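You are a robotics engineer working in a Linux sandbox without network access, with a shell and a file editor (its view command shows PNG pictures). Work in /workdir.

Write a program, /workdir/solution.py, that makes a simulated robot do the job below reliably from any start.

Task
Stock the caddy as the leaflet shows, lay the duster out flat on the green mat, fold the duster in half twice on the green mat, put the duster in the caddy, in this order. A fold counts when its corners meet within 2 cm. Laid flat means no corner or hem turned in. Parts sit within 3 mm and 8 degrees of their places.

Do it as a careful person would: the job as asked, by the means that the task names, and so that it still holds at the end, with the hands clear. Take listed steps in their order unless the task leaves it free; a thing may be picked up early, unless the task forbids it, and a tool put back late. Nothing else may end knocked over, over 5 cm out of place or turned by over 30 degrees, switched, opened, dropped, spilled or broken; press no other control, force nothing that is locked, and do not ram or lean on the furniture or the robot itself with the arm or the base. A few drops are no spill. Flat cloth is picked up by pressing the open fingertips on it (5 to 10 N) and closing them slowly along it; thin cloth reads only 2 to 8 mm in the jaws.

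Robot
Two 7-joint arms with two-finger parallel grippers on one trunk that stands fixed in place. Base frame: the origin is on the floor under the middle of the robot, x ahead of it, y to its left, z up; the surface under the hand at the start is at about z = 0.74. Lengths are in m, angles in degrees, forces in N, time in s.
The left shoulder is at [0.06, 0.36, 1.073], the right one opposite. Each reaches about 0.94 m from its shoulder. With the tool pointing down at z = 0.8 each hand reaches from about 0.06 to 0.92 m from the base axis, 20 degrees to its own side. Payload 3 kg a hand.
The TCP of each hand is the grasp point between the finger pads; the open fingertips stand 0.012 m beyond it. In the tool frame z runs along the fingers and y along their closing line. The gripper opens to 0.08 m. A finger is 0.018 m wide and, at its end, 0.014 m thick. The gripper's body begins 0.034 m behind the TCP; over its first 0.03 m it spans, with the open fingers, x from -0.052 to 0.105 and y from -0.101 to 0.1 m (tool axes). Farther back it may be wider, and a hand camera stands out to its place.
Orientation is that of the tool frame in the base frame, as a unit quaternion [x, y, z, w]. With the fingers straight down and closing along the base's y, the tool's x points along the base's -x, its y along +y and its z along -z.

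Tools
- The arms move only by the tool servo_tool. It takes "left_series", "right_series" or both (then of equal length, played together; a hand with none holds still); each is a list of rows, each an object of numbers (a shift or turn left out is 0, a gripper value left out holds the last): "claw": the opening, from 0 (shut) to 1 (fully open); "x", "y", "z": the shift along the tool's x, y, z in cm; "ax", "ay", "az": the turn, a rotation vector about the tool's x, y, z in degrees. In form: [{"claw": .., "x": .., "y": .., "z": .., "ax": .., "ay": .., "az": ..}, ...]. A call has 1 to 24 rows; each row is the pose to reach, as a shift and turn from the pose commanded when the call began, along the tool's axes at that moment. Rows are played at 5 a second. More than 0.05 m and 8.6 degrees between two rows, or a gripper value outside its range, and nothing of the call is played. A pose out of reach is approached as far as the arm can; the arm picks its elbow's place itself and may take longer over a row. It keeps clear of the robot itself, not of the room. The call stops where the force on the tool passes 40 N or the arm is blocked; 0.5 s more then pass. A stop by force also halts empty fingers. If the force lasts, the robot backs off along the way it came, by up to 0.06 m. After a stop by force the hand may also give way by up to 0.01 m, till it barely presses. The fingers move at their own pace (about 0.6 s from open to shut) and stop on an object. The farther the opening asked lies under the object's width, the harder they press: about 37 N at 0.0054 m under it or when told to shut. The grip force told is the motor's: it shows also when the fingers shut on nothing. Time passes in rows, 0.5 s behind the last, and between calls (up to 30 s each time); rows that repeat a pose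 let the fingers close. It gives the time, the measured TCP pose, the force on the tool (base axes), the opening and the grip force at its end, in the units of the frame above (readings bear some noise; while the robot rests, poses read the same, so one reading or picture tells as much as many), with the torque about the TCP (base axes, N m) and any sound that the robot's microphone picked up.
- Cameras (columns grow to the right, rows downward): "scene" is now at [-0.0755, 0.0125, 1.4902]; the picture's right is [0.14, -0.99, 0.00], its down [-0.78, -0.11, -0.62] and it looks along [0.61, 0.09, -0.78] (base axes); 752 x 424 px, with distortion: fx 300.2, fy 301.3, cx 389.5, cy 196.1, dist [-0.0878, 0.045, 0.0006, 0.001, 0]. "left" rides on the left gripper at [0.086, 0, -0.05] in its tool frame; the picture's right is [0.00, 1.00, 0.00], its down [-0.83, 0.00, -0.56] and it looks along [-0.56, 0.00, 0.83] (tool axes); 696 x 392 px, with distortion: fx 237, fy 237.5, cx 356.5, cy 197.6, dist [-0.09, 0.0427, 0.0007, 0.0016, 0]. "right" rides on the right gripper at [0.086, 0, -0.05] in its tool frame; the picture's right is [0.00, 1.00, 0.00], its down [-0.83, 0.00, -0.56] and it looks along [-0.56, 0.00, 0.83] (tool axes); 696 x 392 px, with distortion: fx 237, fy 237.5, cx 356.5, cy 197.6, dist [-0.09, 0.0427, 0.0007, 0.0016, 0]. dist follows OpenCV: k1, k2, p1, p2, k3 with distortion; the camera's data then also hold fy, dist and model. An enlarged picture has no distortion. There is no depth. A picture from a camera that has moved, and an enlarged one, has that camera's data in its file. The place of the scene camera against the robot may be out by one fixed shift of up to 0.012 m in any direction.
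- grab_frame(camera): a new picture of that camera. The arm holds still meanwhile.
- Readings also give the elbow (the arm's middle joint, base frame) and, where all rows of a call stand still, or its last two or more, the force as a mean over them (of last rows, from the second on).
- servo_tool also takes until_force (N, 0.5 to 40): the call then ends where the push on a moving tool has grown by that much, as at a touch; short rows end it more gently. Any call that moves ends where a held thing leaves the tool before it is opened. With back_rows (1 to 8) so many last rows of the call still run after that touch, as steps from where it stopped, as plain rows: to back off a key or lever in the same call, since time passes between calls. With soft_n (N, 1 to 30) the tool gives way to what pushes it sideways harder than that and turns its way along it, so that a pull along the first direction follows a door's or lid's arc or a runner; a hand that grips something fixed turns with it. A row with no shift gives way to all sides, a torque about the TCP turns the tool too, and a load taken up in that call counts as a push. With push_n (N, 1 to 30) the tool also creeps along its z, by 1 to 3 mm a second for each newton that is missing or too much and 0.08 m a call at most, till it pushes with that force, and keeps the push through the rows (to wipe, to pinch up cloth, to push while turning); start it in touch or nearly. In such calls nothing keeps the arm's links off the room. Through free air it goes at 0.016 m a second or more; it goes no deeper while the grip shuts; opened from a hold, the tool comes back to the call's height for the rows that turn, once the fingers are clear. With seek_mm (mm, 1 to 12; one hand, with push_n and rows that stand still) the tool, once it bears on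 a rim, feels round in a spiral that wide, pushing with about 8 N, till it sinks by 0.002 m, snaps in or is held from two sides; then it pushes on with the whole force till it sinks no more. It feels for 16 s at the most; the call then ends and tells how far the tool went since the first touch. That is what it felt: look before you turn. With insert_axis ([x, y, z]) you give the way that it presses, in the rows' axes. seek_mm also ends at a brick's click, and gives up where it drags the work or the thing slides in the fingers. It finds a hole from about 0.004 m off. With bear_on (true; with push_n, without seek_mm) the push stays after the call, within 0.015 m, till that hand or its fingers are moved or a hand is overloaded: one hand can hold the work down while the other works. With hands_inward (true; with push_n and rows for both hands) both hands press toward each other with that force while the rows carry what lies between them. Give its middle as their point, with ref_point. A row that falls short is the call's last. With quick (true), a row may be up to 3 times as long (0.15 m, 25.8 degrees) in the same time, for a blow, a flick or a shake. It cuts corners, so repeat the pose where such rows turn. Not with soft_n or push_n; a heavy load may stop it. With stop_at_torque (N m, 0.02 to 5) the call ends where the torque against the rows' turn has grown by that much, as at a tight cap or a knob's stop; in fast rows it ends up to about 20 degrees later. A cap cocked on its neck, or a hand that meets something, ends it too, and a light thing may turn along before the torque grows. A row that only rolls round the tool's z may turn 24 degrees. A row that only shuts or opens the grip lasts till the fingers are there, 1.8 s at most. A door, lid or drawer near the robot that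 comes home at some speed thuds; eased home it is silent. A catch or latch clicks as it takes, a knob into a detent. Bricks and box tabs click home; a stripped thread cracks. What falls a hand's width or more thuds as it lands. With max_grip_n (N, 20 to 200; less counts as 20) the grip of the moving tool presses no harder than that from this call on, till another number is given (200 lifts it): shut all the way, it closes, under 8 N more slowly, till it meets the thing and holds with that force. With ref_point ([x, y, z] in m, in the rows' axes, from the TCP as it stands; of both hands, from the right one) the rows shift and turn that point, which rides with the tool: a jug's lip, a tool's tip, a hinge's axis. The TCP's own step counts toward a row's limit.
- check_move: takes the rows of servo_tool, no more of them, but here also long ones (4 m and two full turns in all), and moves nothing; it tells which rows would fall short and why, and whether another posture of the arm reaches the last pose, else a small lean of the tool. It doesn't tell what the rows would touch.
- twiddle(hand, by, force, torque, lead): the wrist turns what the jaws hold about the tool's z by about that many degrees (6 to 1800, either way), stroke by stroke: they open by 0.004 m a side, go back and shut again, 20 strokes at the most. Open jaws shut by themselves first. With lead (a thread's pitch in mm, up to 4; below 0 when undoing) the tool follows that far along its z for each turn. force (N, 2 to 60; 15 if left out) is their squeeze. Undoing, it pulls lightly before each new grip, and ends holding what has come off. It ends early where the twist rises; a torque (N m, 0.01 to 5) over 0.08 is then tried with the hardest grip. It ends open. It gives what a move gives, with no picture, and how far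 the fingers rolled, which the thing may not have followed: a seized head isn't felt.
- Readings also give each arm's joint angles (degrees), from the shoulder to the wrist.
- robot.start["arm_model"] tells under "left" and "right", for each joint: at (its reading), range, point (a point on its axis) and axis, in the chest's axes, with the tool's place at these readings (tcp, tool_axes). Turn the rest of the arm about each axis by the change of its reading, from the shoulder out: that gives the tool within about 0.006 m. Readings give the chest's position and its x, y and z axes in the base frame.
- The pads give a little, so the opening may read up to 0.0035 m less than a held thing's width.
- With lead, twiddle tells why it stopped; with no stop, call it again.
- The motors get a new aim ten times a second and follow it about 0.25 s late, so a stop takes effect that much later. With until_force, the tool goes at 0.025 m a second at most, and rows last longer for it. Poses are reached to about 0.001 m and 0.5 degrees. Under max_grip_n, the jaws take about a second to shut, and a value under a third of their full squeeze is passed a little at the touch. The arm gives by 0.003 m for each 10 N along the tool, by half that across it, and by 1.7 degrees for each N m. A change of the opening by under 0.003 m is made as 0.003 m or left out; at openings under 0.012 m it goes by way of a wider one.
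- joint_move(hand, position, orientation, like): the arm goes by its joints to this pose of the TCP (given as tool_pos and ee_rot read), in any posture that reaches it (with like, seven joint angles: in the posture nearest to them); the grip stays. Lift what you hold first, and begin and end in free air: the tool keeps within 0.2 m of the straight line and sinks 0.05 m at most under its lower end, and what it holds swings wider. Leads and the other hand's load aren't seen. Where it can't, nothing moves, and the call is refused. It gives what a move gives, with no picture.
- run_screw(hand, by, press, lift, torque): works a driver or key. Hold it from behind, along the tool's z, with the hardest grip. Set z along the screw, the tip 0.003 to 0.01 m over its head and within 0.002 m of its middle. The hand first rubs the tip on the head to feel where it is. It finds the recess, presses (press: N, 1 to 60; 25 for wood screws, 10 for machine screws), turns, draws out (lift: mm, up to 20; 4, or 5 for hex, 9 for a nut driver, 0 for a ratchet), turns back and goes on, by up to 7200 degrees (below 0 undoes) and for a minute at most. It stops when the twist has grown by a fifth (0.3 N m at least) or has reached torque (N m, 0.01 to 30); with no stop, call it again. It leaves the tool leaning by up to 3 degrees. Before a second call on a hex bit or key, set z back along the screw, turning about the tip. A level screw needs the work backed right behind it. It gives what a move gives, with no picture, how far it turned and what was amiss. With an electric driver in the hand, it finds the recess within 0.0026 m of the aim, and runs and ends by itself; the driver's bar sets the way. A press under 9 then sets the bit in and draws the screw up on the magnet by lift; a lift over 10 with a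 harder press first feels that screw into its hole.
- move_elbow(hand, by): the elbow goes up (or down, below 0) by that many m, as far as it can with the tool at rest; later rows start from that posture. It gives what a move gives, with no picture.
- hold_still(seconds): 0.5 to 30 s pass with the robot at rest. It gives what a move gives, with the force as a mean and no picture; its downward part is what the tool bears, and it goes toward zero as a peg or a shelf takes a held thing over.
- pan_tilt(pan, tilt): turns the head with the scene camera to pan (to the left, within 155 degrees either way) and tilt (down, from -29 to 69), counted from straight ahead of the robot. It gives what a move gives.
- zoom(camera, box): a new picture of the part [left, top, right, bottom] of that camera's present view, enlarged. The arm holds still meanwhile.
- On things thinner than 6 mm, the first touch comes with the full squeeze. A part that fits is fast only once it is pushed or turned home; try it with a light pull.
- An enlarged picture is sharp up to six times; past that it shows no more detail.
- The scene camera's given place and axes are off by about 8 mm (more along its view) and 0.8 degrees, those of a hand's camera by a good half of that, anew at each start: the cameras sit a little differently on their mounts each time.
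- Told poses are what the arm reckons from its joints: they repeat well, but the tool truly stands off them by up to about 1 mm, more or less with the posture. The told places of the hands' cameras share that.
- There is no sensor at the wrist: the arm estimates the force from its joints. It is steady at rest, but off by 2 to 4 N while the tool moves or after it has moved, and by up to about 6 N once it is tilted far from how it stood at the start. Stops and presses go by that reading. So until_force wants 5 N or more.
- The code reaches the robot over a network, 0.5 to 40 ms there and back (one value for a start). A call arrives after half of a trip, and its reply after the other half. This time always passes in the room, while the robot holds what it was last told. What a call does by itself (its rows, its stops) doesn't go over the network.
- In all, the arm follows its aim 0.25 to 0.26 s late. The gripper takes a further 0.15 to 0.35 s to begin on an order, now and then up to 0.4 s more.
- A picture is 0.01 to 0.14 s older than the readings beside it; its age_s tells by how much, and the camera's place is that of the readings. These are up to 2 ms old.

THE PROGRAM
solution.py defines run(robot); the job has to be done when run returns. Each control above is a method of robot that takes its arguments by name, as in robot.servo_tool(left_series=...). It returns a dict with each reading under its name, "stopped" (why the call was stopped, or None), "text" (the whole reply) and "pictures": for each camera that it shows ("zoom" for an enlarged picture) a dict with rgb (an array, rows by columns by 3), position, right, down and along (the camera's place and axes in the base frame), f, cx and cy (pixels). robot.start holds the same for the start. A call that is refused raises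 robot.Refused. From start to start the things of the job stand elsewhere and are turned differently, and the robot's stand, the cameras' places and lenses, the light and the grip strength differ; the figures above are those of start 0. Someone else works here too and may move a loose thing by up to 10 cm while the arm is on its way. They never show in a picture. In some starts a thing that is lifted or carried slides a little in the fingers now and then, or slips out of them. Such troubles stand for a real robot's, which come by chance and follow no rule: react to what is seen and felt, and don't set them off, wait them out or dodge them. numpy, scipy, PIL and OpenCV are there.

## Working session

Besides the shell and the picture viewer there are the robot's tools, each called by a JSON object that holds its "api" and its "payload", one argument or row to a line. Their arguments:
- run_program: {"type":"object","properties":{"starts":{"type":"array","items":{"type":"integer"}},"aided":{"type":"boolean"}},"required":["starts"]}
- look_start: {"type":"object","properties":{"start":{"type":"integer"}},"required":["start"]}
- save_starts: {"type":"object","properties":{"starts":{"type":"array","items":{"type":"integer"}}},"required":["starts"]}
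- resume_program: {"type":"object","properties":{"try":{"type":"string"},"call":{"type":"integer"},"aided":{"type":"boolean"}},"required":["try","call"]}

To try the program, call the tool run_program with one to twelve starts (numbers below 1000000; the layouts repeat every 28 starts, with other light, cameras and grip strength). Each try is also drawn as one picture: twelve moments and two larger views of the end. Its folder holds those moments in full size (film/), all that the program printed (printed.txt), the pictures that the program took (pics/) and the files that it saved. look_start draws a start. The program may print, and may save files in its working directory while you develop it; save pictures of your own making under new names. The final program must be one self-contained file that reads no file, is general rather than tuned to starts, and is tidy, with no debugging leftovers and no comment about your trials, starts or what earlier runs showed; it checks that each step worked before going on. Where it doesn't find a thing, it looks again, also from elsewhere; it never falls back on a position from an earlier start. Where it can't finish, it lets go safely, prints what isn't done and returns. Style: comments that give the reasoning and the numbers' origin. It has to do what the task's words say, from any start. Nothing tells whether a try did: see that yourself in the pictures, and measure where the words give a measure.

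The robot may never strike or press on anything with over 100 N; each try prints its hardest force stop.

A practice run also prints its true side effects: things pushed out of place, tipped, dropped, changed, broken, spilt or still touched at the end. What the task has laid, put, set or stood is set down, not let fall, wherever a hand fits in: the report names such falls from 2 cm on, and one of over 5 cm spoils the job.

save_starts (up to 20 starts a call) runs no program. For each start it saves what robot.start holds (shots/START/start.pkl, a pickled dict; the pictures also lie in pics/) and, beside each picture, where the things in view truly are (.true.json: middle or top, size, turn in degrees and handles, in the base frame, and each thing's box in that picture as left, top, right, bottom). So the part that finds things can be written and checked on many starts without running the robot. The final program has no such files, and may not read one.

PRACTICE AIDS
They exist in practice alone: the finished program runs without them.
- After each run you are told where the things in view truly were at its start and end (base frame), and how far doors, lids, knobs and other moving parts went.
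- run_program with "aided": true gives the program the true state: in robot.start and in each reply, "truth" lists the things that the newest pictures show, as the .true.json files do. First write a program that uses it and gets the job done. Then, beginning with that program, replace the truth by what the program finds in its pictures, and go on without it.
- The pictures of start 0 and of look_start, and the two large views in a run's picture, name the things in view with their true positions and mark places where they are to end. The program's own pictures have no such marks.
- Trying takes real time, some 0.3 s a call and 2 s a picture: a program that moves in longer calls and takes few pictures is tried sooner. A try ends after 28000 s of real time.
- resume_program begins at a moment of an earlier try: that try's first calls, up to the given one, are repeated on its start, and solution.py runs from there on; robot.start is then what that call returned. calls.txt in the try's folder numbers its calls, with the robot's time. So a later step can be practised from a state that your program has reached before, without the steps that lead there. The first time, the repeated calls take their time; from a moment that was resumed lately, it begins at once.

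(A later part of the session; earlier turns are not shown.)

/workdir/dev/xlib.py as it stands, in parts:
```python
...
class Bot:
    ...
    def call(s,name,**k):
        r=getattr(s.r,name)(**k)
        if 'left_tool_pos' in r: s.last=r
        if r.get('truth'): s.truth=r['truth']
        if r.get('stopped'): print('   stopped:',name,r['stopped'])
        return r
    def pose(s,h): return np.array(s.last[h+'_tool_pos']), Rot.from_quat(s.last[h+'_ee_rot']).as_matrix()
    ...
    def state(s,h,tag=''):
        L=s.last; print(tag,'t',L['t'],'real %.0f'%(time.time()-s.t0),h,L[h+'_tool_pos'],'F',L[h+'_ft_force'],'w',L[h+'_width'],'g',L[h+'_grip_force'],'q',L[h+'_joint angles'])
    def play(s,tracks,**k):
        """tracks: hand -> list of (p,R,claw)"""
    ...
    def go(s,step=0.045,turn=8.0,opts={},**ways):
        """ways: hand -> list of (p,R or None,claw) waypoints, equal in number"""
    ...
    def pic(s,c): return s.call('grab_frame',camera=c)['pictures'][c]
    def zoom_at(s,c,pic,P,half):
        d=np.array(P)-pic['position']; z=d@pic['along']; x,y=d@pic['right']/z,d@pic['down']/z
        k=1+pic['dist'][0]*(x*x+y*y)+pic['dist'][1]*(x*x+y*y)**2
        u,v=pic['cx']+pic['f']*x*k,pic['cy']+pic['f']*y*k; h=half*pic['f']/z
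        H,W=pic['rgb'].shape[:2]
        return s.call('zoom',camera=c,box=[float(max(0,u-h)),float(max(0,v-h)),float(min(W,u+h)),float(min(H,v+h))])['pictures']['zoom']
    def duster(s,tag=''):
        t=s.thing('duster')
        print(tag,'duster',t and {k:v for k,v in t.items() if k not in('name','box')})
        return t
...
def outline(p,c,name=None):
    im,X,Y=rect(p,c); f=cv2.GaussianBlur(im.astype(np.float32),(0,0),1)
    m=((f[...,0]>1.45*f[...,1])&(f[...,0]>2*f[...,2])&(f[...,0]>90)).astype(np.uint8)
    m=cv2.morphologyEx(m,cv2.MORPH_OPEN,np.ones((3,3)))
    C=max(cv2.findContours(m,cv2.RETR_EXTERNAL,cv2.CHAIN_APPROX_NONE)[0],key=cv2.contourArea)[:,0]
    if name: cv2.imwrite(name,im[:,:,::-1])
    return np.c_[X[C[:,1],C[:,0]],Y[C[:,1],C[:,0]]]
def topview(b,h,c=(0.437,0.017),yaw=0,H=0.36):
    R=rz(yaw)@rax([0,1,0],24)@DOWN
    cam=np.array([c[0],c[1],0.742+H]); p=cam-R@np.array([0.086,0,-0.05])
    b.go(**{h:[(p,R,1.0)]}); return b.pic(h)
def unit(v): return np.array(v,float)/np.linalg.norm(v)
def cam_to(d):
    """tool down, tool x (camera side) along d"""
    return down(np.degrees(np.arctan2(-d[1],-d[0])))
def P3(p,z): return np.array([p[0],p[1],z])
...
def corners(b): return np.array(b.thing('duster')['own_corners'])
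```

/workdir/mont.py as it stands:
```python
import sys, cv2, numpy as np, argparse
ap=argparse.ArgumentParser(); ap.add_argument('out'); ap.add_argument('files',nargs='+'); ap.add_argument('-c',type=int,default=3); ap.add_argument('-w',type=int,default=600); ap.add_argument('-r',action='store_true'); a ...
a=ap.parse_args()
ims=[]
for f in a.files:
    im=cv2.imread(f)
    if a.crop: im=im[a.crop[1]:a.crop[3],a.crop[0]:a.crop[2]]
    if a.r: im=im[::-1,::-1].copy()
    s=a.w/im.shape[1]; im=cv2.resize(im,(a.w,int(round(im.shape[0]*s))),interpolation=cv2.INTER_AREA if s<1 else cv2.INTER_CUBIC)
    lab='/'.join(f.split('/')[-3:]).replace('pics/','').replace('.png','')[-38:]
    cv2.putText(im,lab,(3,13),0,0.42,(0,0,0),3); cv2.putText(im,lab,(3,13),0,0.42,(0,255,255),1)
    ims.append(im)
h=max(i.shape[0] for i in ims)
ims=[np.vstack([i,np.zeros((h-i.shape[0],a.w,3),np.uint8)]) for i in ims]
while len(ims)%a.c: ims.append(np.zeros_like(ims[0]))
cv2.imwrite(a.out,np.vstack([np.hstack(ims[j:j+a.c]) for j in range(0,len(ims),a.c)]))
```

View /workdir/view/m.png

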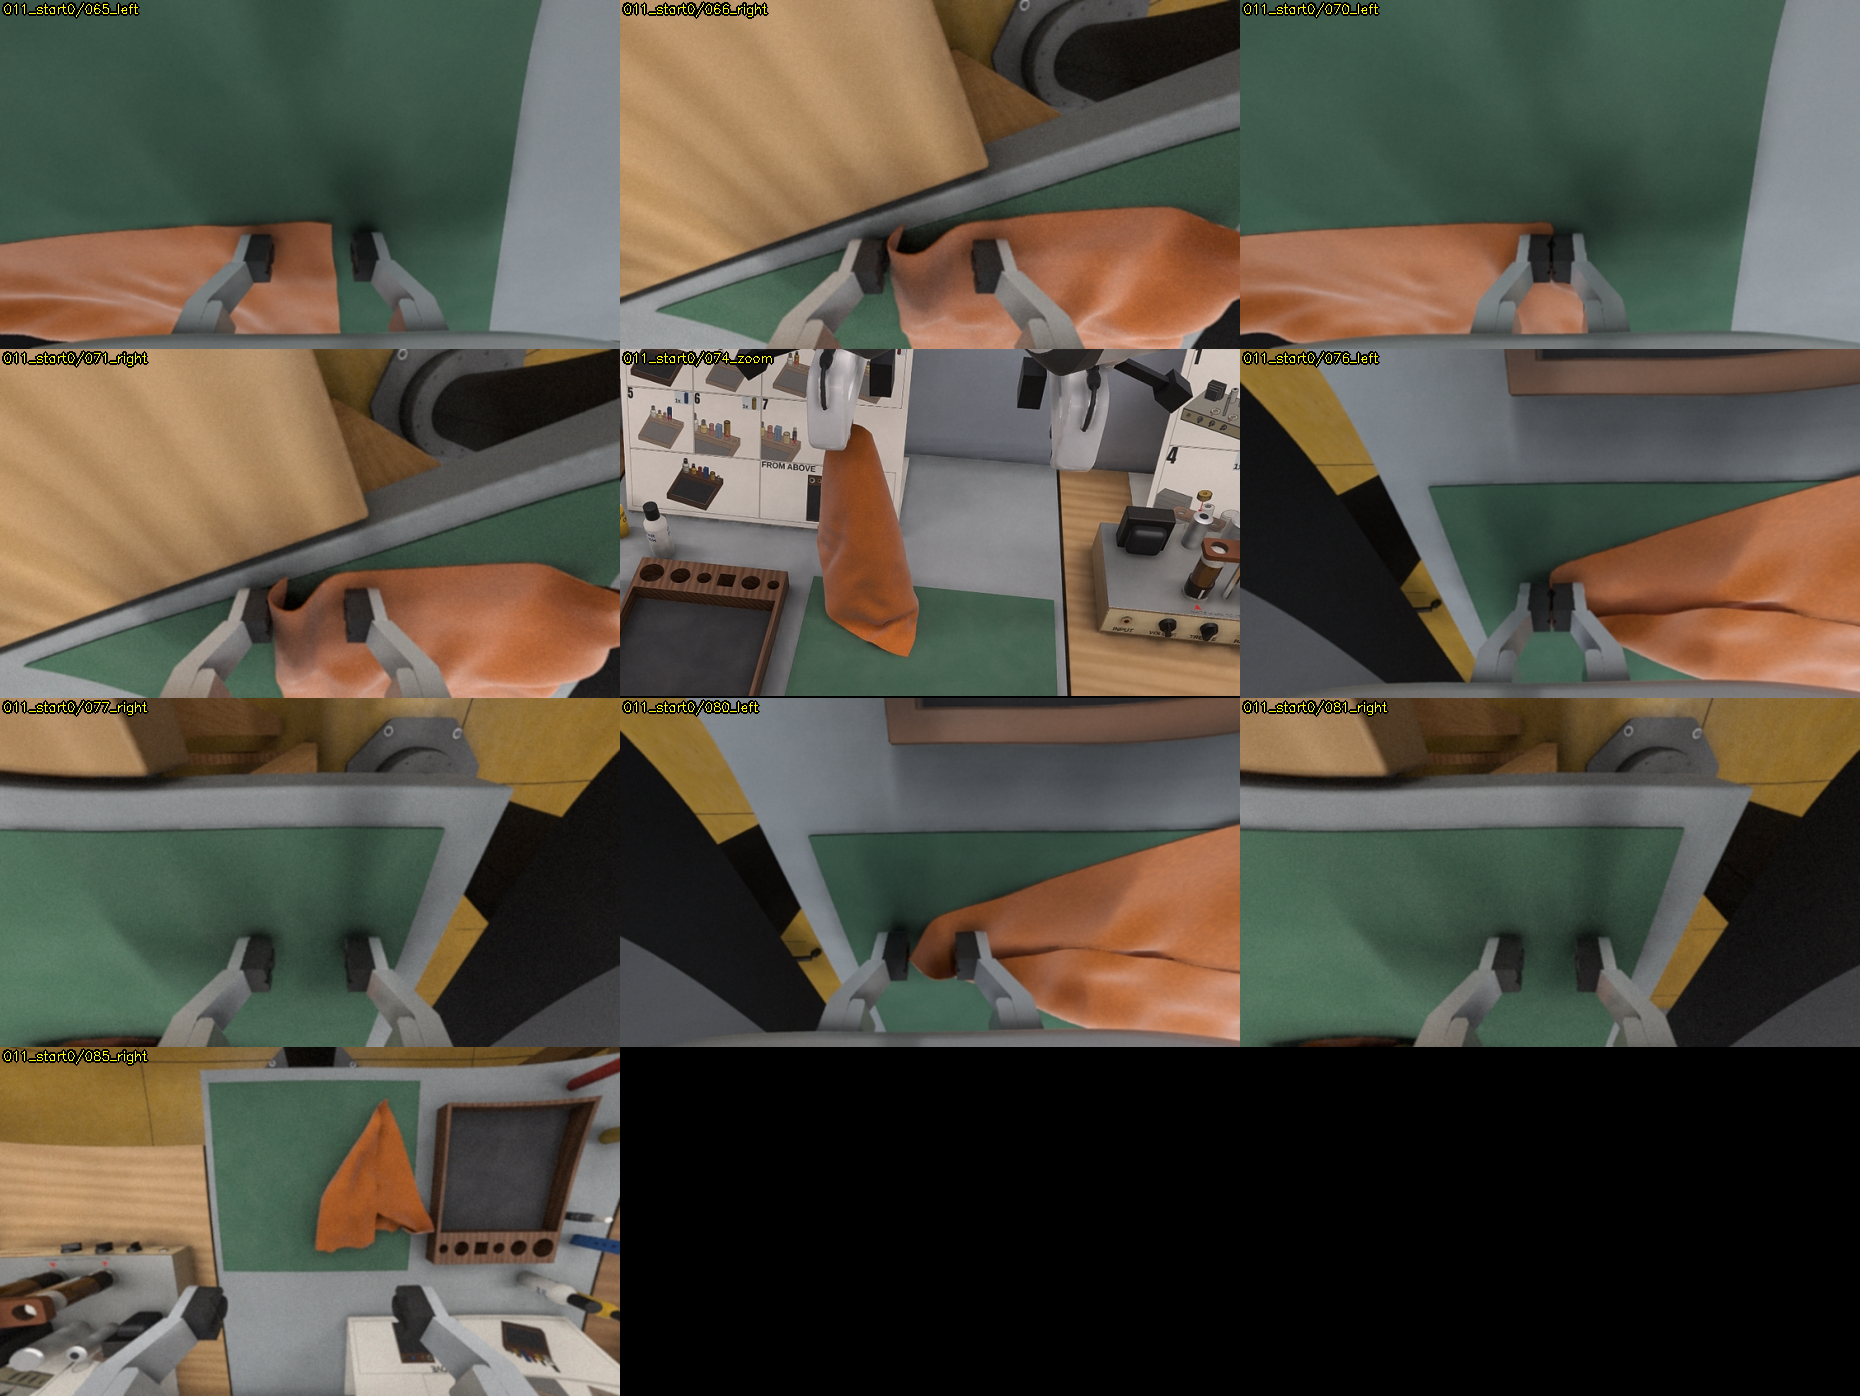

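```bash
cd /workdir; sed -n 45,56p runs/011_start0/calls.txt; cat > dev/e5.py <<'EOF'
def run(robot):
    b=Bot(robot); h='right'; p0,R0=b.pose(h); b.state(h,'start')
    def st(tag):
        L=b.last; print(tag,L[h+'_tool_pos'],L[h+'_ee_rot'],'F',L[h+'_ft_force'],'M',L[h+'_moment'],'w',L[h+'_width'],'g',L[h+'_grip_force'])
    for i in range(4):
        b.call('servo_tool',right_series=[dict(z=0.1)]*3); st('down 1mm')
    for w in (0.42,0.34,0.26,0.18,0.1,0):
        b.call('servo_tool',right_series=[dict(claw=w)]*3); st('close')
    b.pic('right')
    b.call('servo_tool',right_series=[dict(z=-0.5)]*3); st('up'); b.duster()
EOF
cat dev/xlib.py dev/e5.py > solution.py
```

```text
45 65.4 s grab_frame
46 67.5 s servo_tool
47 67.6 s grab_frame
48 69.9 s servo_tool
49 71.2 s servo_tool
50 71.3 s grab_frame
51 71.3 s grab_frame
52 75.4 s servo_tool
53 76.9 s servo_tool
54 76.9 s grab_frame
55 76.9 s grab_frame
56 80.5 s servo_tool
```

{"api": "resume_program", "payload": {
  "try": "runs/011_start0",
  "call": 52,
  "aided": true
}}

```text
start 0: the program ran to its end; ended at 90 s after 12 calls; force stops 1, the hardest at 40 N; side effects: buffing cloth is still touched; picture: runs/012_start0/film.png
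truly, at the start (base frame, m): graphite tube middle [0.495, 0.454, 0.767], turned -4.0 degrees; brass slide middle [0.368, 0.49, 0.77], turned 4.0 degrees; fret oil bottle middle [0.646, 0.491, 0.777], turned -171.0 degrees; string wax stick middle [0.29, 0.421, 0.774], turned -73.0 degrees; guitar polish bottle middle [0.616, 0.416, 0.785], turned 46.0 degrees; soundhole humidifier middle [0.541, 0.492, 0.777], turned 73.0 degrees; duster middle [0.69, -0.06, 0.756], its own corners [[0.599, -0.012, 0.75], [0.599, -0.071, 0.744], [0.789, -0.057, 0.741], [0.726, 0.032, 0.745]], 31% lying open; green mat top [0.437, 0.017, 0.742], turned 90.0 degrees; caddy top [0.422, 0.323, 0.746], turned 90.0 degrees; burnt valve middle [0.585, -0.322, 0.829], turned -90.0 degrees; thumb nut middle [0.585, -0.36, 0.886], turned -90.0 degrees; retainer bar middle [0.585, -0.36, 0.874], turned -90.0 degrees; pickup cover middle [0.417, 0.668, 0.751], turned -90.0 degrees; amplifier chassis middle [0.62, -0.36, 0.815], turned -90.0 degrees; burnt valve middle [0.585, -0.398, 0.829], turned -90.0 degrees; black coil middle [0.389, 0.968, 0.746], turned -90.0 degrees
truly, at the end (base frame, m): graphite tube middle [0.495, 0.454, 0.767], turned -4.0 degrees; brass slide middle [0.368, 0.49, 0.77], turned 4.0 degrees; fret oil bottle middle [0.646, 0.491, 0.777], turned -171.0 degrees; string wax stick middle [0.29, 0.421, 0.774], turned -73.0 degrees; guitar polish bottle middle [0.616, 0.416, 0.785], turned 46.0 degrees; soundhole humidifier middle [0.541, 0.492, 0.777], turned 73.0 degrees; duster middle [0.377, -0.007, 0.747], its own corners [[0.3, 0.152, 0.751], [0.347, -0.072, 0.743], [0.406, -0.154, 0.747], [0.501, 0.071, 0.756]], 72% lying open; green mat top [0.437, 0.017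, 0.742], turned 90.0 degrees; caddy top [0.422, 0.323, 0.746], turned 90.0 degrees; caddy middle [0.447, 0.323, 0.755], turned -90.0 degrees; amplifier chassis middle [0.62, -0.36, 0.815], turned -90.0 degrees; burnt valve middle [0.585, -0.398, 0.829], turned -90.0 degrees; leaflet middle [0.787, 0.287, 0.873], turned -90.0 degrees
start t 75.4 real 0 right [0.4102, -0.1419, 0.7575] F [-1.5, -0.4, -0.8] w 0.04 g 0.1 q [32.0, 22.0, 0.1, 150.7, 1.3, 7.5, -36.3]
down 1mm [0.4112, -0.1419, 0.7564] [-0.553, 0.833, 0.002, -0.001] F [-1.6, -0.5, -1.3] M [-0.12, -0.06, 0.11] w 0.04 g 0.0
down 1mm [0.4111, -0.1419, 0.7556] [-0.553, 0.833, 0.002, -0.001] F [-1.3, 0.2, -0.2] M [-0.09, 0.09, 0.12] w 0.04 g 0.0
down 1mm [0.4111, -0.1419, 0.7555] [-0.553, 0.833, 0.002, -0.003] F [-0.9, -0.1, 1.7] M [-0.04, 0.2, 0.12] w 0.04 g 0.0
down 1mm [0.411, -0.1421, 0.7555] [-0.553, 0.833, 0.003, -0.003] F [0.1, 0.7, 0.2] M [-0.02, 0.25, 0.27] w 0.04 g 0.0
   stopped: servo_tool stopped in row 1 (right hand): the force on the tool passed its limit at 40 N (the readings are from after the stop); the commanded pose is now the measured one
close [0.4112, -0.1416, 0.7553] [-0.553, 0.833, 0.007, -0.004] F [-0.4, -1.2, 1.2] M [-0.01, 0.16, 0.16] w 0.0332 g 0.1
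close [0.4111, -0.1416, 0.7555] [-0.553, 0.833, 0.006, -0.005] F [-1.7, -0.3, -1.1] M [0.05, 0.07, 0.23] w 0.0273 g 0.2
close [0.4112, -0.1415, 0.7554] [-0.553, 0.833, 0.007, -0.005] F [-1.0, -0.1, 0.7] M [0.07, -0.1, 0.27] w 0.0203 g 0.0
close [0.4109, -0.1415, 0.7556] [-0.554, 0.832, 0.006, -0.004] F [-1.0, 0.0, -0.7] M [-0.01, 0.02, 0.18] w 0.0148 g 0.0
close [0.4117, -0.1419, 0.7556] [-0.554, 0.832, 0.007, -0.004] F [-2.8, 0.3, 2.8] M [-0.21, -0.24, 0.06] w 0.0076 g 0.4
close [0.4115, -0.1418, 0.7556] [-0.554, 0.832, 0.007, -0.004] F [-3.6, -1.3, 3.5] M [-0.22, -0.2, 0.09] w 0.0022 g 26.1
up [0.4114, -0.1419, 0.7596] [-0.554, 0.832, 0.007, -0.004] F [-3.3, -1.1, -1.4] M [0.22, -0.36, -0.04] w 0.0022 g 25.7
 duster {'centre': [0.377, -0.007, 0.747], 'corners': [[0.29, -0.105, 0.749], [0.405, -0.156, 0.746], [0.504, 0.079, 0.742], [0.3, 0.152, 0.751]], 'top_z': 0.77, 'own_corners': [[0.3, 0.152, 0.751], [0.347, -0.072, 0.743], [0.406, -0.154, 0.747], [0.501, 0.071, 0.756]], 'lies_open': 0.72}
```

```bash
cd /workdir; cat > dev/e4.py <<'EOF'
def run(robot):
    b=Bot(robot); c=(0.437,0.017)
    gD=b.pose('left')[0][:2]; gC=b.pose('right')[0][:2]; e=unit(gD-gC); inw=np.array([-e[1],e[0]])
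    L=np.linalg.norm(gD-gC); yl,yr=c[1]+L/2,c[1]-L/2; print(L)
    b.go(left=[(P3(gD+inw*0.05,1.03),None),([0.56,yl,1.03],cam_to([0,1]))],right=[(P3(gC+inw*0.05,1.03),None),([0.56,yr,1.03],cam_to([0,-1]))],step=0.035)
    S=b.pic('scene'); b.zoom_at('scene',S,[0.55,0.017,0.92],0.2); b.duster(); b.state('left'); b.state('right')
    w=[(0.57,1.02),(0.53,0.98),(0.35,0.785),(0.325,0.758)]
    b.go(left=[([x,yl,z],None) for x,z in w],right=[([x,yr,z],None) for x,z in w],step=0.025); b.pic('left'); b.pic('right'); b.duster()
    b.go(left=[(None,None,0.3)]*4,right=[(None,None,0.3)]*4);b.pic('left'); b.pic('right'); b.duster()
    b.go(left=[([0.325,yl,0.85],None),([0.42,0.35,1.0],None)],right=[([0.325,yr,0.85],None),([0.4,yr,0.95],None)])
    P=topview(b,'right'); outline(P,c,'o2.png'); b.duster(); b.state('right')
EOF
cat dev/xlib.py dev/e4.py > solution.py; tail -1 runs/012_start0/calls.txt
```

```text
64 89.7 s servo_tool
```

{"api": "resume_program", "payload": {
  "try": "runs/012_start0",
  "call": 64,
  "aided": true
}}

```text
start 0: the program ran to its end; ended at 105 s after 12 calls; force stops 1, the hardest at 40 N; side effects: none; picture: runs/013_start0/film.png
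truly, at the start (base frame, m): graphite tube middle [0.495, 0.454, 0.767], turned -4.0 degrees; brass slide middle [0.368, 0.49, 0.77], turned 4.0 degrees; fret oil bottle middle [0.646, 0.491, 0.777], turned -171.0 degrees; string wax stick middle [0.29, 0.421, 0.774], turned -73.0 degrees; guitar polish bottle middle [0.616, 0.416, 0.785], turned 46.0 degrees; soundhole humidifier middle [0.541, 0.492, 0.777], turned 73.0 degrees; duster middle [0.69, -0.06, 0.756], its own corners [[0.599, -0.012, 0.75], [0.599, -0.071, 0.744], [0.789, -0.057, 0.741], [0.726, 0.032, 0.745]], 31% lying open; green mat top [0.437, 0.017, 0.742], turned 90.0 degrees; caddy top [0.422, 0.323, 0.746], turned 90.0 degrees; burnt valve middle [0.585, -0.322, 0.829], turned -90.0 degrees; thumb nut middle [0.585, -0.36, 0.886], turned -90.0 degrees; retainer bar middle [0.585, -0.36, 0.874], turned -90.0 degrees; pickup cover middle [0.417, 0.668, 0.751], turned -90.0 degrees; amplifier chassis middle [0.62, -0.36, 0.815], turned -90.0 degrees; burnt valve middle [0.585, -0.398, 0.829], turned -90.0 degrees; black coil middle [0.389, 0.968, 0.746], turned -90.0 degrees
truly, at the end (base frame, m): graphite tube middle [0.495, 0.454, 0.767], turned -4.0 degrees; brass slide middle [0.368, 0.49, 0.77], turned 4.0 degrees; fret oil bottle middle [0.646, 0.491, 0.777], turned -171.0 degrees; string wax stick middle [0.29, 0.421, 0.774], turned -73.0 degrees; guitar polish bottle middle [0.616, 0.416, 0.785], turned 46.0 degrees; soundhole humidifier middle [0.541, 0.492, 0.777], turned 73.0 degrees; duster middle [0.403, 0.012, 0.746], its own corners [[0.539, 0.123, 0.745], [0.497, -0.11, 0.743], [0.323, -0.11, 0.744], [0.307, 0.127, 0.757]], 81% lying open; green mat top [0.437, 0.017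, 0.742], turned 90.0 degrees; caddy top [0.422, 0.323, 0.746], turned 90.0 degrees; caddy middle [0.447, 0.323, 0.755], turned -90.0 degrees; burnt valve middle [0.585, -0.322, 0.829], turned -90.0 degrees; pole piece middle [0.547, 0.644, 0.76], turned -90.0 degrees; pickup cover middle [0.417, 0.668, 0.751], turned -90.0 degrees; leaflet middle [0.787, 0.287, 0.873], turned -90.0 degrees; thumb nut middle [0.585, -0.36, 0.886], turned -90.0 degrees; retainer bar middle [0.585, -0.36, 0.874], turned -90.0 degrees
0.22666949508039233
 duster {'centre': [0.564, 0.011, 0.925], 'corners': [[0.558, 0.145, 1.005], [0.559, -0.112, 1.005], [0.606, -0.102, 0.822], [0.56, 0.143, 1.017]], 'top_z': 1.041, 'own_corners': [[0.567, 0.126, 0.79], [0.606, -0.102, 0.822], [0.56, -0.109, 1.018], [0.56, 0.135, 1.031]], 'lies_open': 0.12}
 t 93.0 real 14 left [0.5597, 0.1307, 1.0303] F [-1.5, -1.1, 0.4] w 0.0015 g 37.0 q [5.8, 3.0, 19.0, 121.3, -1.2, 55.8, -64.6]
 t 93.0 real 14 right [0.5595, -0.0959, 1.031] F [-2.5, -0.1, -0.7] w 0.0022 g 25.7 q [30.9, 5.2, -3.1, 118.2, 0.0, 56.5, -61.9]
 duster {'centre': [0.404, 0.012, 0.746], 'corners': [[0.323, -0.112, 0.745], [0.497, -0.11, 0.743], [0.539, 0.123, 0.746], [0.326, 0.141, 0.745]], 'top_z': 0.769, 'own_corners': [[0.539, 0.123, 0.746], [0.497, -0.11, 0.743], [0.324, -0.109, 0.745], [0.326, 0.133, 0.758]], 'lies_open': 0.77}
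 duster {'centre': [0.404, 0.012, 0.746], 'corners': [[0.315, -0.105, 0.769], [0.497, -0.11, 0.743], [0.539, 0.123, 0.745], [0.32, 0.128, 0.765]], 'top_z': 0.769, 'own_corners': [[0.539, 0.123, 0.745], [0.497, -0.11, 0.743], [0.329, -0.107, 0.748], [0.32, 0.128, 0.765]], 'lies_open': 0.79}
 duster {'centre': [0.403, 0.012, 0.746], 'corners': [[0.299, -0.108, 0.743], [0.497, -0.11, 0.743], [0.539, 0.123, 0.745], [0.307, 0.127, 0.757]], 'top_z': 0.765, 'own_corners': [[0.539, 0.123, 0.745], [0.497, -0.11, 0.743], [0.323, -0.11, 0.744], [0.307, 0.127, 0.757]], 'lies_open': 0.81}
 t 104.5 real 43 right [0.4948, 0.0187, 1.0206] F [-0.8, 0.4, -1.8] w 0.0799 g 0.0 q [37.5, 19.2, -1.2, 98.3, 14.2, 82.7, 31.7]
```

```bash
cd /workdir; d=$(ls -d runs/* | tail -1); tail -1 $d/calls.txt; python3 mont.py view/m.png $(ls $d/pics/*.png | tail -7 | grep -v scene) -c 3 -w 620
```

```text
76 104.5 s grab_frame
```

View /workdir/view/m.png

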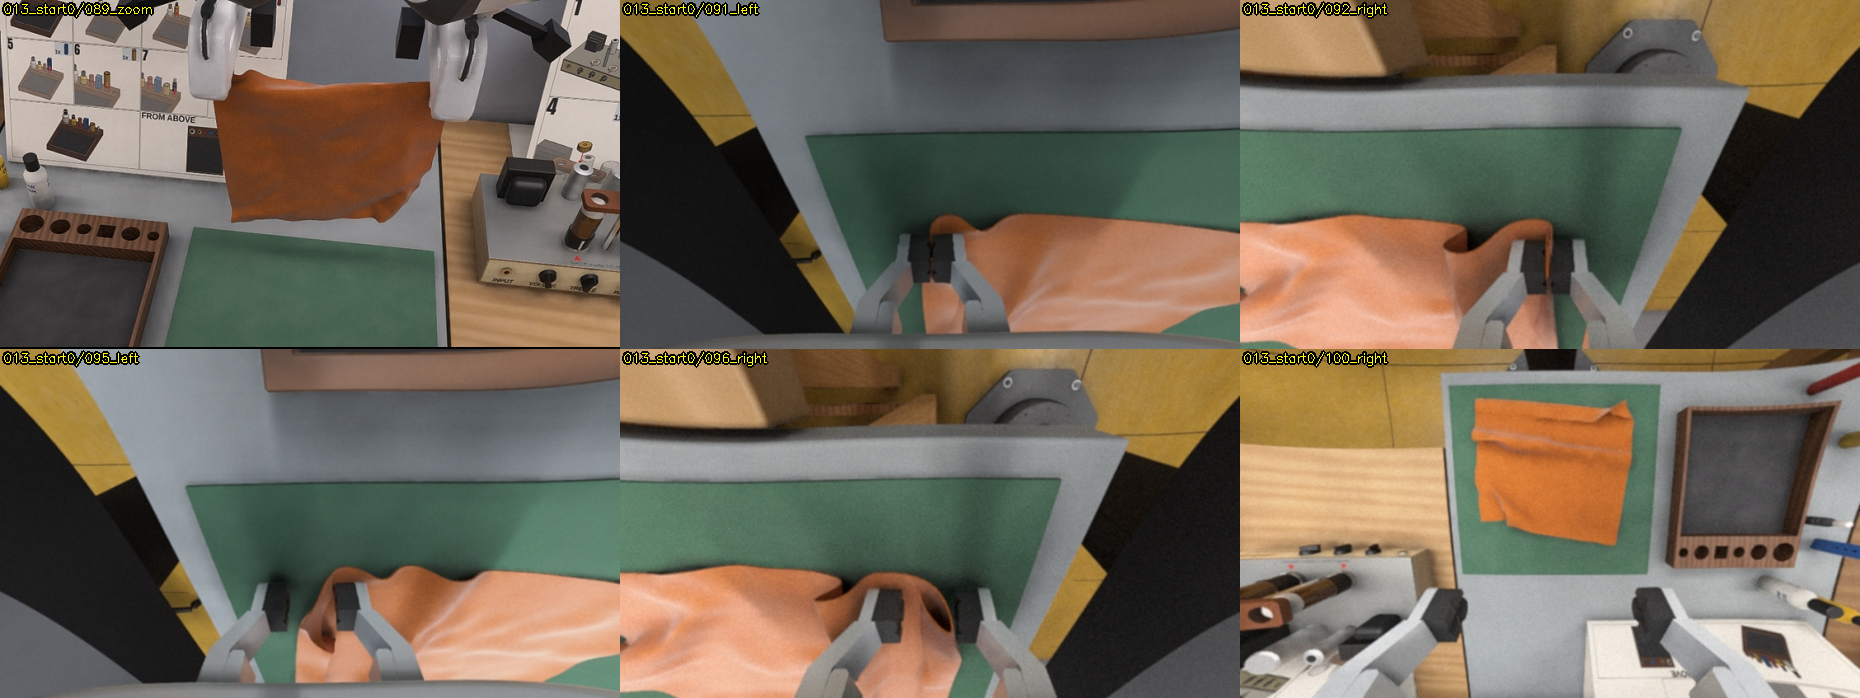

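```bash
cd /workdir; cat >> dev/xlib.py <<'EOF'
def glide(b,speed=0.15,turn=35,hold=0,opts={},**ways):
    """eased path through waypoints (p,R)"""
    W={}
    for h,w in ways.items():
        L=[b.pose(h)]
        for x in w: L.append((L[-1][0] if x[0] is None else np.array(x[0],float), L[-1][1] if x[1] is None else x[1]))
        W[h]=L
    m=len(L)
    d=[max(max(np.linalg.norm(L[j+1][0]-L[j][0])/speed,np.degrees(Rot.from_matrix(L[j][1].T@L[j+1][1]).magnitude())/turn,1e-3) for L in W.values()) for j in range(m-1)]
    T=np.r_[0,np.cumsum(d)]; n=int(np.ceil(T[-1]*5))+3
    v=np.minimum(1,np.minimum(np.arange(1,n+1),np.arange(n,0,-1))/4); s=np.minimum(np.cumsum(v)/v.sum()*T[-1],T[-1])
    tr={}
    for h,L in W.items():
        P=np.array([x[0] for x in L]); Rs=Slerp(T,Rot.from_matrix([x[1] for x in L]))(s).as_matrix()
        tr[h]=[(np.array([np.interp(t,T,P[:,k]) for k in range(3)]),R,None) for t,R in zip(s,Rs)]
        tr[h]+=[tr[h][-1]]*hold
    return b.play(tr,**opts)
EOF
cat > dev/e4.py <<'EOF'
def run(robot):
    b=Bot(robot); c=(0.437,0.017)
    gD=b.pose('left')[0][:2]; gC=b.pose('right')[0][:2]; e=unit(gD-gC); inw=np.array([-e[1],e[0]])
    L=np.linalg.norm(gD-gC); yl,yr=c[1]+L/2,c[1]-L/2; print(L)
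    glide(b,left=[(P3(gD+inw*0.05,1.0),None),([0.61,yl,1.04],cam_to([0,1]))],right=[(P3(gC+inw*0.05,1.0),None),([0.61,yr,1.04],cam_to([0,-1]))],speed=0.15,hold=4)
    S=b.pic('scene'); b.zoom_at('scene',S,[0.6,0.017,0.92],0.2); b.duster(); b.state('left'); b.state('right')
    w=[(0.62,1.0),(0.57,0.97),(0.37,0.775),(0.345,0.757),(0.325,0.757)]
    glide(b,left=[([x,yl,z],None) for x,z in w],right=[([x,yr,z],None) for x,z in w],speed=0.11); b.pic('left'); b.pic('right'); b.duster()
    b.go(left=[(None,None,0.4)]*4,right=[(None,None,0.4)]*4);b.pic('left'); b.pic('right'); b.duster()
    w=[(0.285,0.757),(0.275,0.80),(0.30,0.88)]
    glide(b,left=[([x,yl,z],None) for x,z in w],right=[([x,yr,z],None) for x,z in w],speed=0.08)
    b.go(left=[([0.42,0.35,1.0],None)],right=[([0.4,yr,0.95],None)])
    P=topview(b,'right'); outline(P,c,'o2.png'); b.duster(); b.state('right')
EOF
cat dev/xlib.py dev/e4.py > solution.py
```

```text
(no output)
```

{"api": "resume_program", "payload": {
  "try": "runs/012_start0",
  "call": 64,
  "aided": true
}}

```text
start 0: the program ran to its end; ended at 110 s after 13 calls; force stops 0; side effects: none; picture: runs/014_start0/film.png
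truly, at the start (base frame, m): graphite tube middle [0.495, 0.454, 0.767], turned -4.0 degrees; brass slide middle [0.368, 0.49, 0.77], turned 4.0 degrees; fret oil bottle middle [0.646, 0.491, 0.777], turned -171.0 degrees; string wax stick middle [0.29, 0.421, 0.774], turned -73.0 degrees; guitar polish bottle middle [0.616, 0.416, 0.785], turned 46.0 degrees; soundhole humidifier middle [0.541, 0.492, 0.777], turned 73.0 degrees; duster middle [0.69, -0.06, 0.756], its own corners [[0.599, -0.012, 0.75], [0.599, -0.071, 0.744], [0.789, -0.057, 0.741], [0.726, 0.032, 0.745]], 31% lying open; green mat top [0.437, 0.017, 0.742], turned 90.0 degrees; caddy top [0.422, 0.323, 0.746], turned 90.0 degrees; burnt valve middle [0.585, -0.322, 0.829], turned -90.0 degrees; thumb nut middle [0.585, -0.36, 0.886], turned -90.0 degrees; retainer bar middle [0.585, -0.36, 0.874], turned -90.0 degrees; pickup cover middle [0.417, 0.668, 0.751], turned -90.0 degrees; amplifier chassis middle [0.62, -0.36, 0.815], turned -90.0 degrees; burnt valve middle [0.585, -0.398, 0.829], turned -90.0 degrees; black coil middle [0.389, 0.968, 0.746], turned -90.0 degrees
truly, at the end (base frame, m): graphite tube middle [0.495, 0.454, 0.767], turned -4.0 degrees; brass slide middle [0.368, 0.49, 0.77], turned 4.0 degrees; fret oil bottle middle [0.646, 0.491, 0.777], turned -171.0 degrees; string wax stick middle [0.29, 0.421, 0.774], turned -73.0 degrees; guitar polish bottle middle [0.616, 0.416, 0.785], turned 46.0 degrees; soundhole humidifier middle [0.541, 0.492, 0.777], turned 73.0 degrees; duster middle [0.415, 0.009, 0.744], its own corners [[0.553, 0.124, 0.745], [0.526, -0.121, 0.743], [0.275, -0.105, 0.751], [0.302, 0.139, 0.743]], 97% lying open; green mat top [0.437, 0.017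, 0.742], turned 90.0 degrees; caddy top [0.422, 0.323, 0.746], turned 90.0 degrees; caddy middle [0.447, 0.323, 0.755], turned -90.0 degrees; burnt valve middle [0.585, -0.322, 0.829], turned -90.0 degrees; pole piece middle [0.547, 0.644, 0.76], turned -90.0 degrees; pickup cover middle [0.417, 0.668, 0.751], turned -90.0 degrees; leaflet middle [0.787, 0.287, 0.873], turned -90.0 degrees; thumb nut middle [0.585, -0.36, 0.886], turned -90.0 degrees; retainer bar middle [0.585, -0.36, 0.874], turned -90.0 degrees
0.22666949508039233
 duster {'centre': [0.61, 0.01, 0.935], 'corners': [[0.608, 0.144, 1.014], [0.608, -0.112, 1.015], [0.628, -0.107, 0.827], [0.61, 0.143, 1.027]], 'top_z': 1.051, 'own_corners': [[0.611, 0.126, 0.799], [0.628, -0.107, 0.827], [0.609, -0.109, 1.027], [0.61, 0.134, 1.041]], 'lies_open': 0.1}
 t 95.0 real 21 left [0.6098, 0.1306, 1.0397] F [-0.8, -0.5, -0.1] w 0.0015 g 36.4 q [6.2, 10.1, 17.3, 110.8, -3.6, 59.3, -64.8]
 t 95.0 real 21 right [0.6089, -0.096, 1.0407] F [-2.2, -1.9, 1.0] w 0.0022 g 25.5 q [27.2, 12.0, -1.5, 107.6, 0.2, 60.4, -64.1]
 duster {'centre': [0.419, 0.009, 0.745], 'corners': [[0.325, -0.114, 0.743], [0.526, -0.121, 0.743], [0.553, 0.124, 0.745], [0.325, 0.143, 0.744]], 'top_z': 0.767, 'own_corners': [[0.553, 0.124, 0.745], [0.526, -0.121, 0.743], [0.326, -0.111, 0.743], [0.325, 0.134, 0.758]], 'lies_open': 0.85}
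 duster {'centre': [0.418, 0.009, 0.745], 'corners': [[0.311, -0.109, 0.762], [0.526, -0.121, 0.743], [0.553, 0.124, 0.745], [0.311, 0.135, 0.76]], 'top_z': 0.764, 'own_corners': [[0.553, 0.124, 0.745], [0.526, -0.121, 0.743], [0.326, -0.11, 0.744], [0.311, 0.135, 0.76]], 'lies_open': 0.87}
 duster {'centre': [0.415, 0.009, 0.744], 'corners': [[0.275, -0.105, 0.751], [0.526, -0.121, 0.743], [0.553, 0.124, 0.745], [0.302, 0.139, 0.743]], 'top_z': 0.754, 'own_corners': [[0.553, 0.124, 0.745], [0.526, -0.121, 0.743], [0.275, -0.105, 0.751], [0.302, 0.139, 0.743]], 'lies_open': 0.97}
 t 110.2 real 66 right [0.496, 0.0165, 1.0215] F [-1.8, -0.6, -3.0] w 0.0799 g 0.0 q [45.1, 19.2, -10.2, 98.4, 16.8, 83.1, 30.1]
```

```bash
cd /workdir; d=$(ls -d runs/* | tail -1); tail -1 $d/calls.txt; python3 mont.py view/m.png $(ls $d/pics/*.png | tail -7 | grep -v scene) -c 3 -w 620
```

```text
77 110.2 s grab_frame
```

View /workdir/view/m.png

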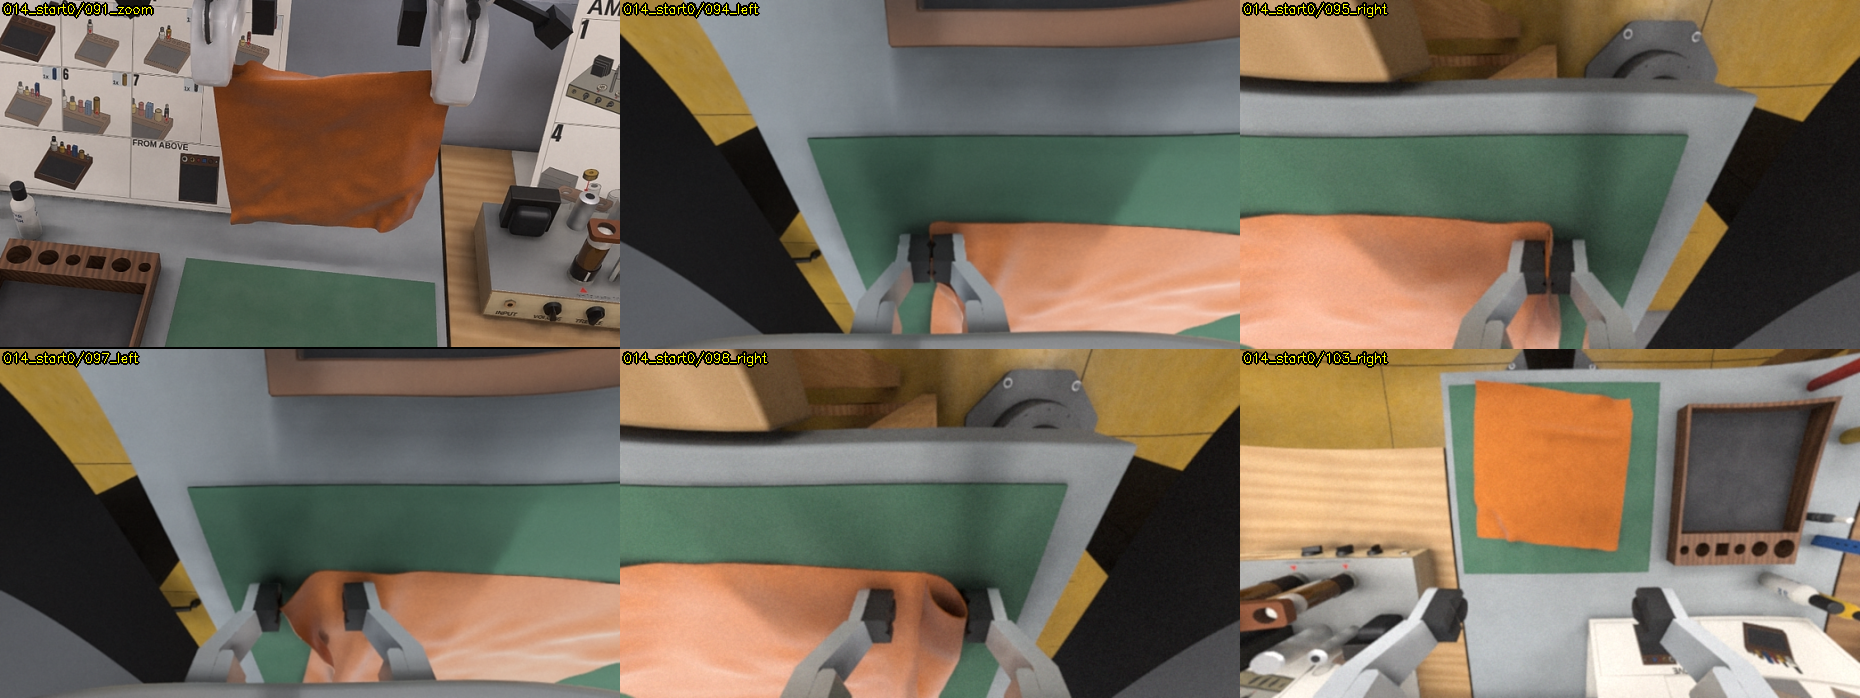

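```bash
cd /workdir; cat >> dev/xlib.py <<'EOF'
def pinch3(b,h,w0,inward,force=5,n=5):
    """inner finger stays put: the tool slides inward while it closes"""
    p,R=b.pose(h); s=np.sign(R[:2,1]@inward)
    rows=[dict(claw=w0)]*3+[dict(claw=w0*(1-i/n),y=float(s*w0*4*(i-1)/n)) for i in range(1,n+1)]+[dict(claw=0,y=float(s*w0*4))]*2
    b.call('servo_tool',**{h+'_series':rows},push_n=force); b.state(h,'pinch')
EOF
cat > dev/e6.py <<'EOF'
def run(robot):
    b=Bot(robot); c=(0.437,0.017)
    b.pic('right'); K=corners(b)[:,:2]; print(K)
    src={'left':K[0],'right':K[1]}; dst={'left':K[3],'right':K[2]}
    e=unit(src['left']-src['right']); inw=np.array([-e[1],e[0]]); sg={'left':1,'right':-1}
    w0=0.4; hold=0.020
    g={h:src[h]-sg[h]*e*0.016+unit(dst[h]-src[h])*(hold-w0*0.04) for h in src}
    b.go(**{h:[(P3(g[h],0.86),cam_to(sg[h]*e),w0)] for h in src})
    b.go(**{h:[(P3(g[h],0.757),None)] for h in src},step=0.03)
    for h in src: pinch3(b,h,w0,inw)
    b.pic('left'); b.pic('right'); b.duster()
    g={h:b.pose(h)[0][:2] for h in src}
    t={h:dst[h]-sg[h]*e*0.016-unit(dst[h]-src[h])*hold for h in src}
    prof=[(0.06,0.775),(0.3,0.815),(0.5,0.825),(0.7,0.81),(0.94,0.772),(1,0.759)]
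    glide(b,speed=0.10,**{h:[(P3(g[h]+(t[h]-g[h])*s,z),None) for s,z in prof] for h in src}); b.pic('left'); b.pic('right'); b.duster()
    b.go(**{h:[(None,None,0.55)]*4 for h in src}); b.pic('left'); b.pic('right'); b.duster()
    glide(b,speed=0.08,**{h:[(P3(t[h]+inw*0.035,0.76),None),(P3(t[h]+inw*0.04,0.80),None),(P3(t[h],0.88),None)] for h in src})
    b.go(left=[([0.42,0.35,1.0],None)],right=[([0.4,-0.1,0.95],None)])
    P=topview(b,'right'); b.zoom_at('right',P,[0.37,0.0,0.742],0.14); b.duster(); b.state('right')
    K=corners(b); print('gaps',K[0]-K[3],K[1]-K[2])
EOF
cat dev/xlib.py dev/e6.py > solution.py
```

```text
(no output)
```

{"api": "resume_program", "payload": {
  "try": "runs/014_start0",
  "call": 77,
  "aided": true
}}

```text
start 0: the program ran to its end; ended at 135 s after 18 calls; force stops 0; side effects: none; picture: runs/015_start0/film.png
truly, at the start (base frame, m): graphite tube middle [0.495, 0.454, 0.767], turned -4.0 degrees; brass slide middle [0.368, 0.49, 0.77], turned 4.0 degrees; fret oil bottle middle [0.646, 0.491, 0.777], turned -171.0 degrees; string wax stick middle [0.29, 0.421, 0.774], turned -73.0 degrees; guitar polish bottle middle [0.616, 0.416, 0.785], turned 46.0 degrees; soundhole humidifier middle [0.541, 0.492, 0.777], turned 73.0 degrees; duster middle [0.69, -0.06, 0.756], its own corners [[0.599, -0.012, 0.75], [0.599, -0.071, 0.744], [0.789, -0.057, 0.741], [0.726, 0.032, 0.745]], 31% lying open; green mat top [0.437, 0.017, 0.742], turned 90.0 degrees; caddy top [0.422, 0.323, 0.746], turned 90.0 degrees; burnt valve middle [0.585, -0.322, 0.829], turned -90.0 degrees; thumb nut middle [0.585, -0.36, 0.886], turned -90.0 degrees; retainer bar middle [0.585, -0.36, 0.874], turned -90.0 degrees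; pickup cover middle [0.417, 0.668, 0.751], turned -90.0 degrees; amplifier chassis middle [0.62, -0.36, 0.815], turned -90.0 degrees; burnt valve middle [0.585, -0.398, 0.829], turned -90.0 degrees; black coil middle [0.389, 0.968, 0.746], turned -90.0 degrees
truly, at the end (base frame, m): graphite tube middle [0.495, 0.454, 0.767], turned -4.0 degrees; brass slide middle [0.368, 0.49, 0.77], turned 4.0 degrees; fret oil bottle middle [0.646, 0.491, 0.777], turned -171.0 degrees; string wax stick middle [0.29, 0.421, 0.774], turned -73.0 degrees; guitar polish bottle middle [0.616, 0.416, 0.785], turned 46.0 degrees; soundhole humidifier middle [0.541, 0.492, 0.777], turned 73.0 degrees; duster middle [0.355, 0.011, 0.744], its own corners [[0.308, 0.139, 0.746], [0.289, -0.099, 0.756], [0.283, -0.111, 0.746], [0.306, 0.141, 0.743]], 51% lying open; green mat top [0.437, 0.017, 0.742], turned 90.0 degrees; caddy top [0.422, 0.323, 0.746], turned 90.0 degrees; caddy middle [0.447, 0.323, 0.755], turned -90.0 degrees; burnt valve middle [0.585, -0.322, 0.829], turned -90.0 degrees; pole piece middle [0.547, 0.644, 0.76], turned -90.0 degrees; pickup cover middle [0.417, 0.668, 0.751], turned -90.0 degrees; leaflet middle [0.787, 0.287, 0.873], turned -90.0 degrees; thumb nut middle [0.585, -0.36, 0.886], turned -90.0 degrees; retainer bar middle [0.585, -0.36, 0.874], turned -90.0 degrees
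[[ 0.553  0.124]
 [ 0.526 -0.121]
 [ 0.275 -0.105]
 [ 0.302  0.139]]
pinch t 117.8 real 14 left [0.533, 0.1104, 0.7554] F [1.6, -0.8, 5.7] w 0.0015 g 36.8 q [20.6, 32.6, 6.0, 127.9, -9.8, 19.5, -61.7]
pinch t 120.7 real 22 right [0.51, -0.103, 0.7558] F [1.3, -0.2, 5.9] w 0.0017 g 36.7 q [33.6, 30.8, -3.1, 131.3, 5.6, 17.6, -57.9]
 duster {'centre': [0.418, 0.008, 0.744], 'corners': [[0.287, -0.112, 0.751], [0.509, -0.115, 0.752], [0.536, 0.129, 0.742], [0.306, 0.141, 0.743]], 'top_z': 0.755, 'own_corners': [[0.535, 0.124, 0.751], [0.509, -0.113, 0.742], [0.287, -0.112, 0.751], [0.306, 0.141, 0.743]], 'lies_open': 0.9}
 duster {'centre': [0.351, 0.01, 0.748], 'corners': [[0.282, -0.111, 0.742], [0.394, -0.122, 0.748], [0.416, 0.134, 0.754], [0.306, 0.141, 0.743]], 'top_z': 0.772, 'own_corners': [[0.321, 0.133, 0.753], [0.294, -0.101, 0.744], [0.282, -0.111, 0.742], [0.306, 0.141, 0.743]], 'lies_open': 0.46}
 duster {'centre': [0.357, 0.01, 0.744], 'corners': [[0.283, -0.111, 0.748], [0.409, -0.123, 0.747], [0.433, 0.133, 0.744], [0.306, 0.141, 0.743]], 'top_z': 0.753, 'own_corners': [[0.309, 0.137, 0.745], [0.309, -0.099, 0.752], [0.283, -0.111, 0.748], [0.306, 0.141, 0.743]], 'lies_open': 0.51}
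 duster {'centre': [0.355, 0.011, 0.744], 'corners': [[0.283, -0.111, 0.746], [0.402, -0.122, 0.754], [0.433, 0.133, 0.743], [0.306, 0.141, 0.743]], 'top_z': 0.756, 'own_corners': [[0.308, 0.139, 0.746], [0.289, -0.099, 0.756], [0.283, -0.111, 0.746], [0.306, 0.141, 0.743]], 'lies_open': 0.51}
 t 135.1 real 60 right [0.4957, 0.0174, 1.0208] F [-0.8, 0.5, -2.0] w 0.0795 g 0.1 q [49.1, 19.8, -14.7, 98.0, 18.2, 83.8, 29.2]
gaps [ 0.002 -0.002  0.003] [0.006 0.012 0.01 ]
```

```bash
cd /workdir; d=$(ls -d runs/* | tail -1); tail -1 $d/calls.txt; python3 mont.py view/m.png $(ls $d/pics/*.png | tail -8 | grep -v scene) -c 3 -w 620
```

```text
95 135.2 s zoom
```

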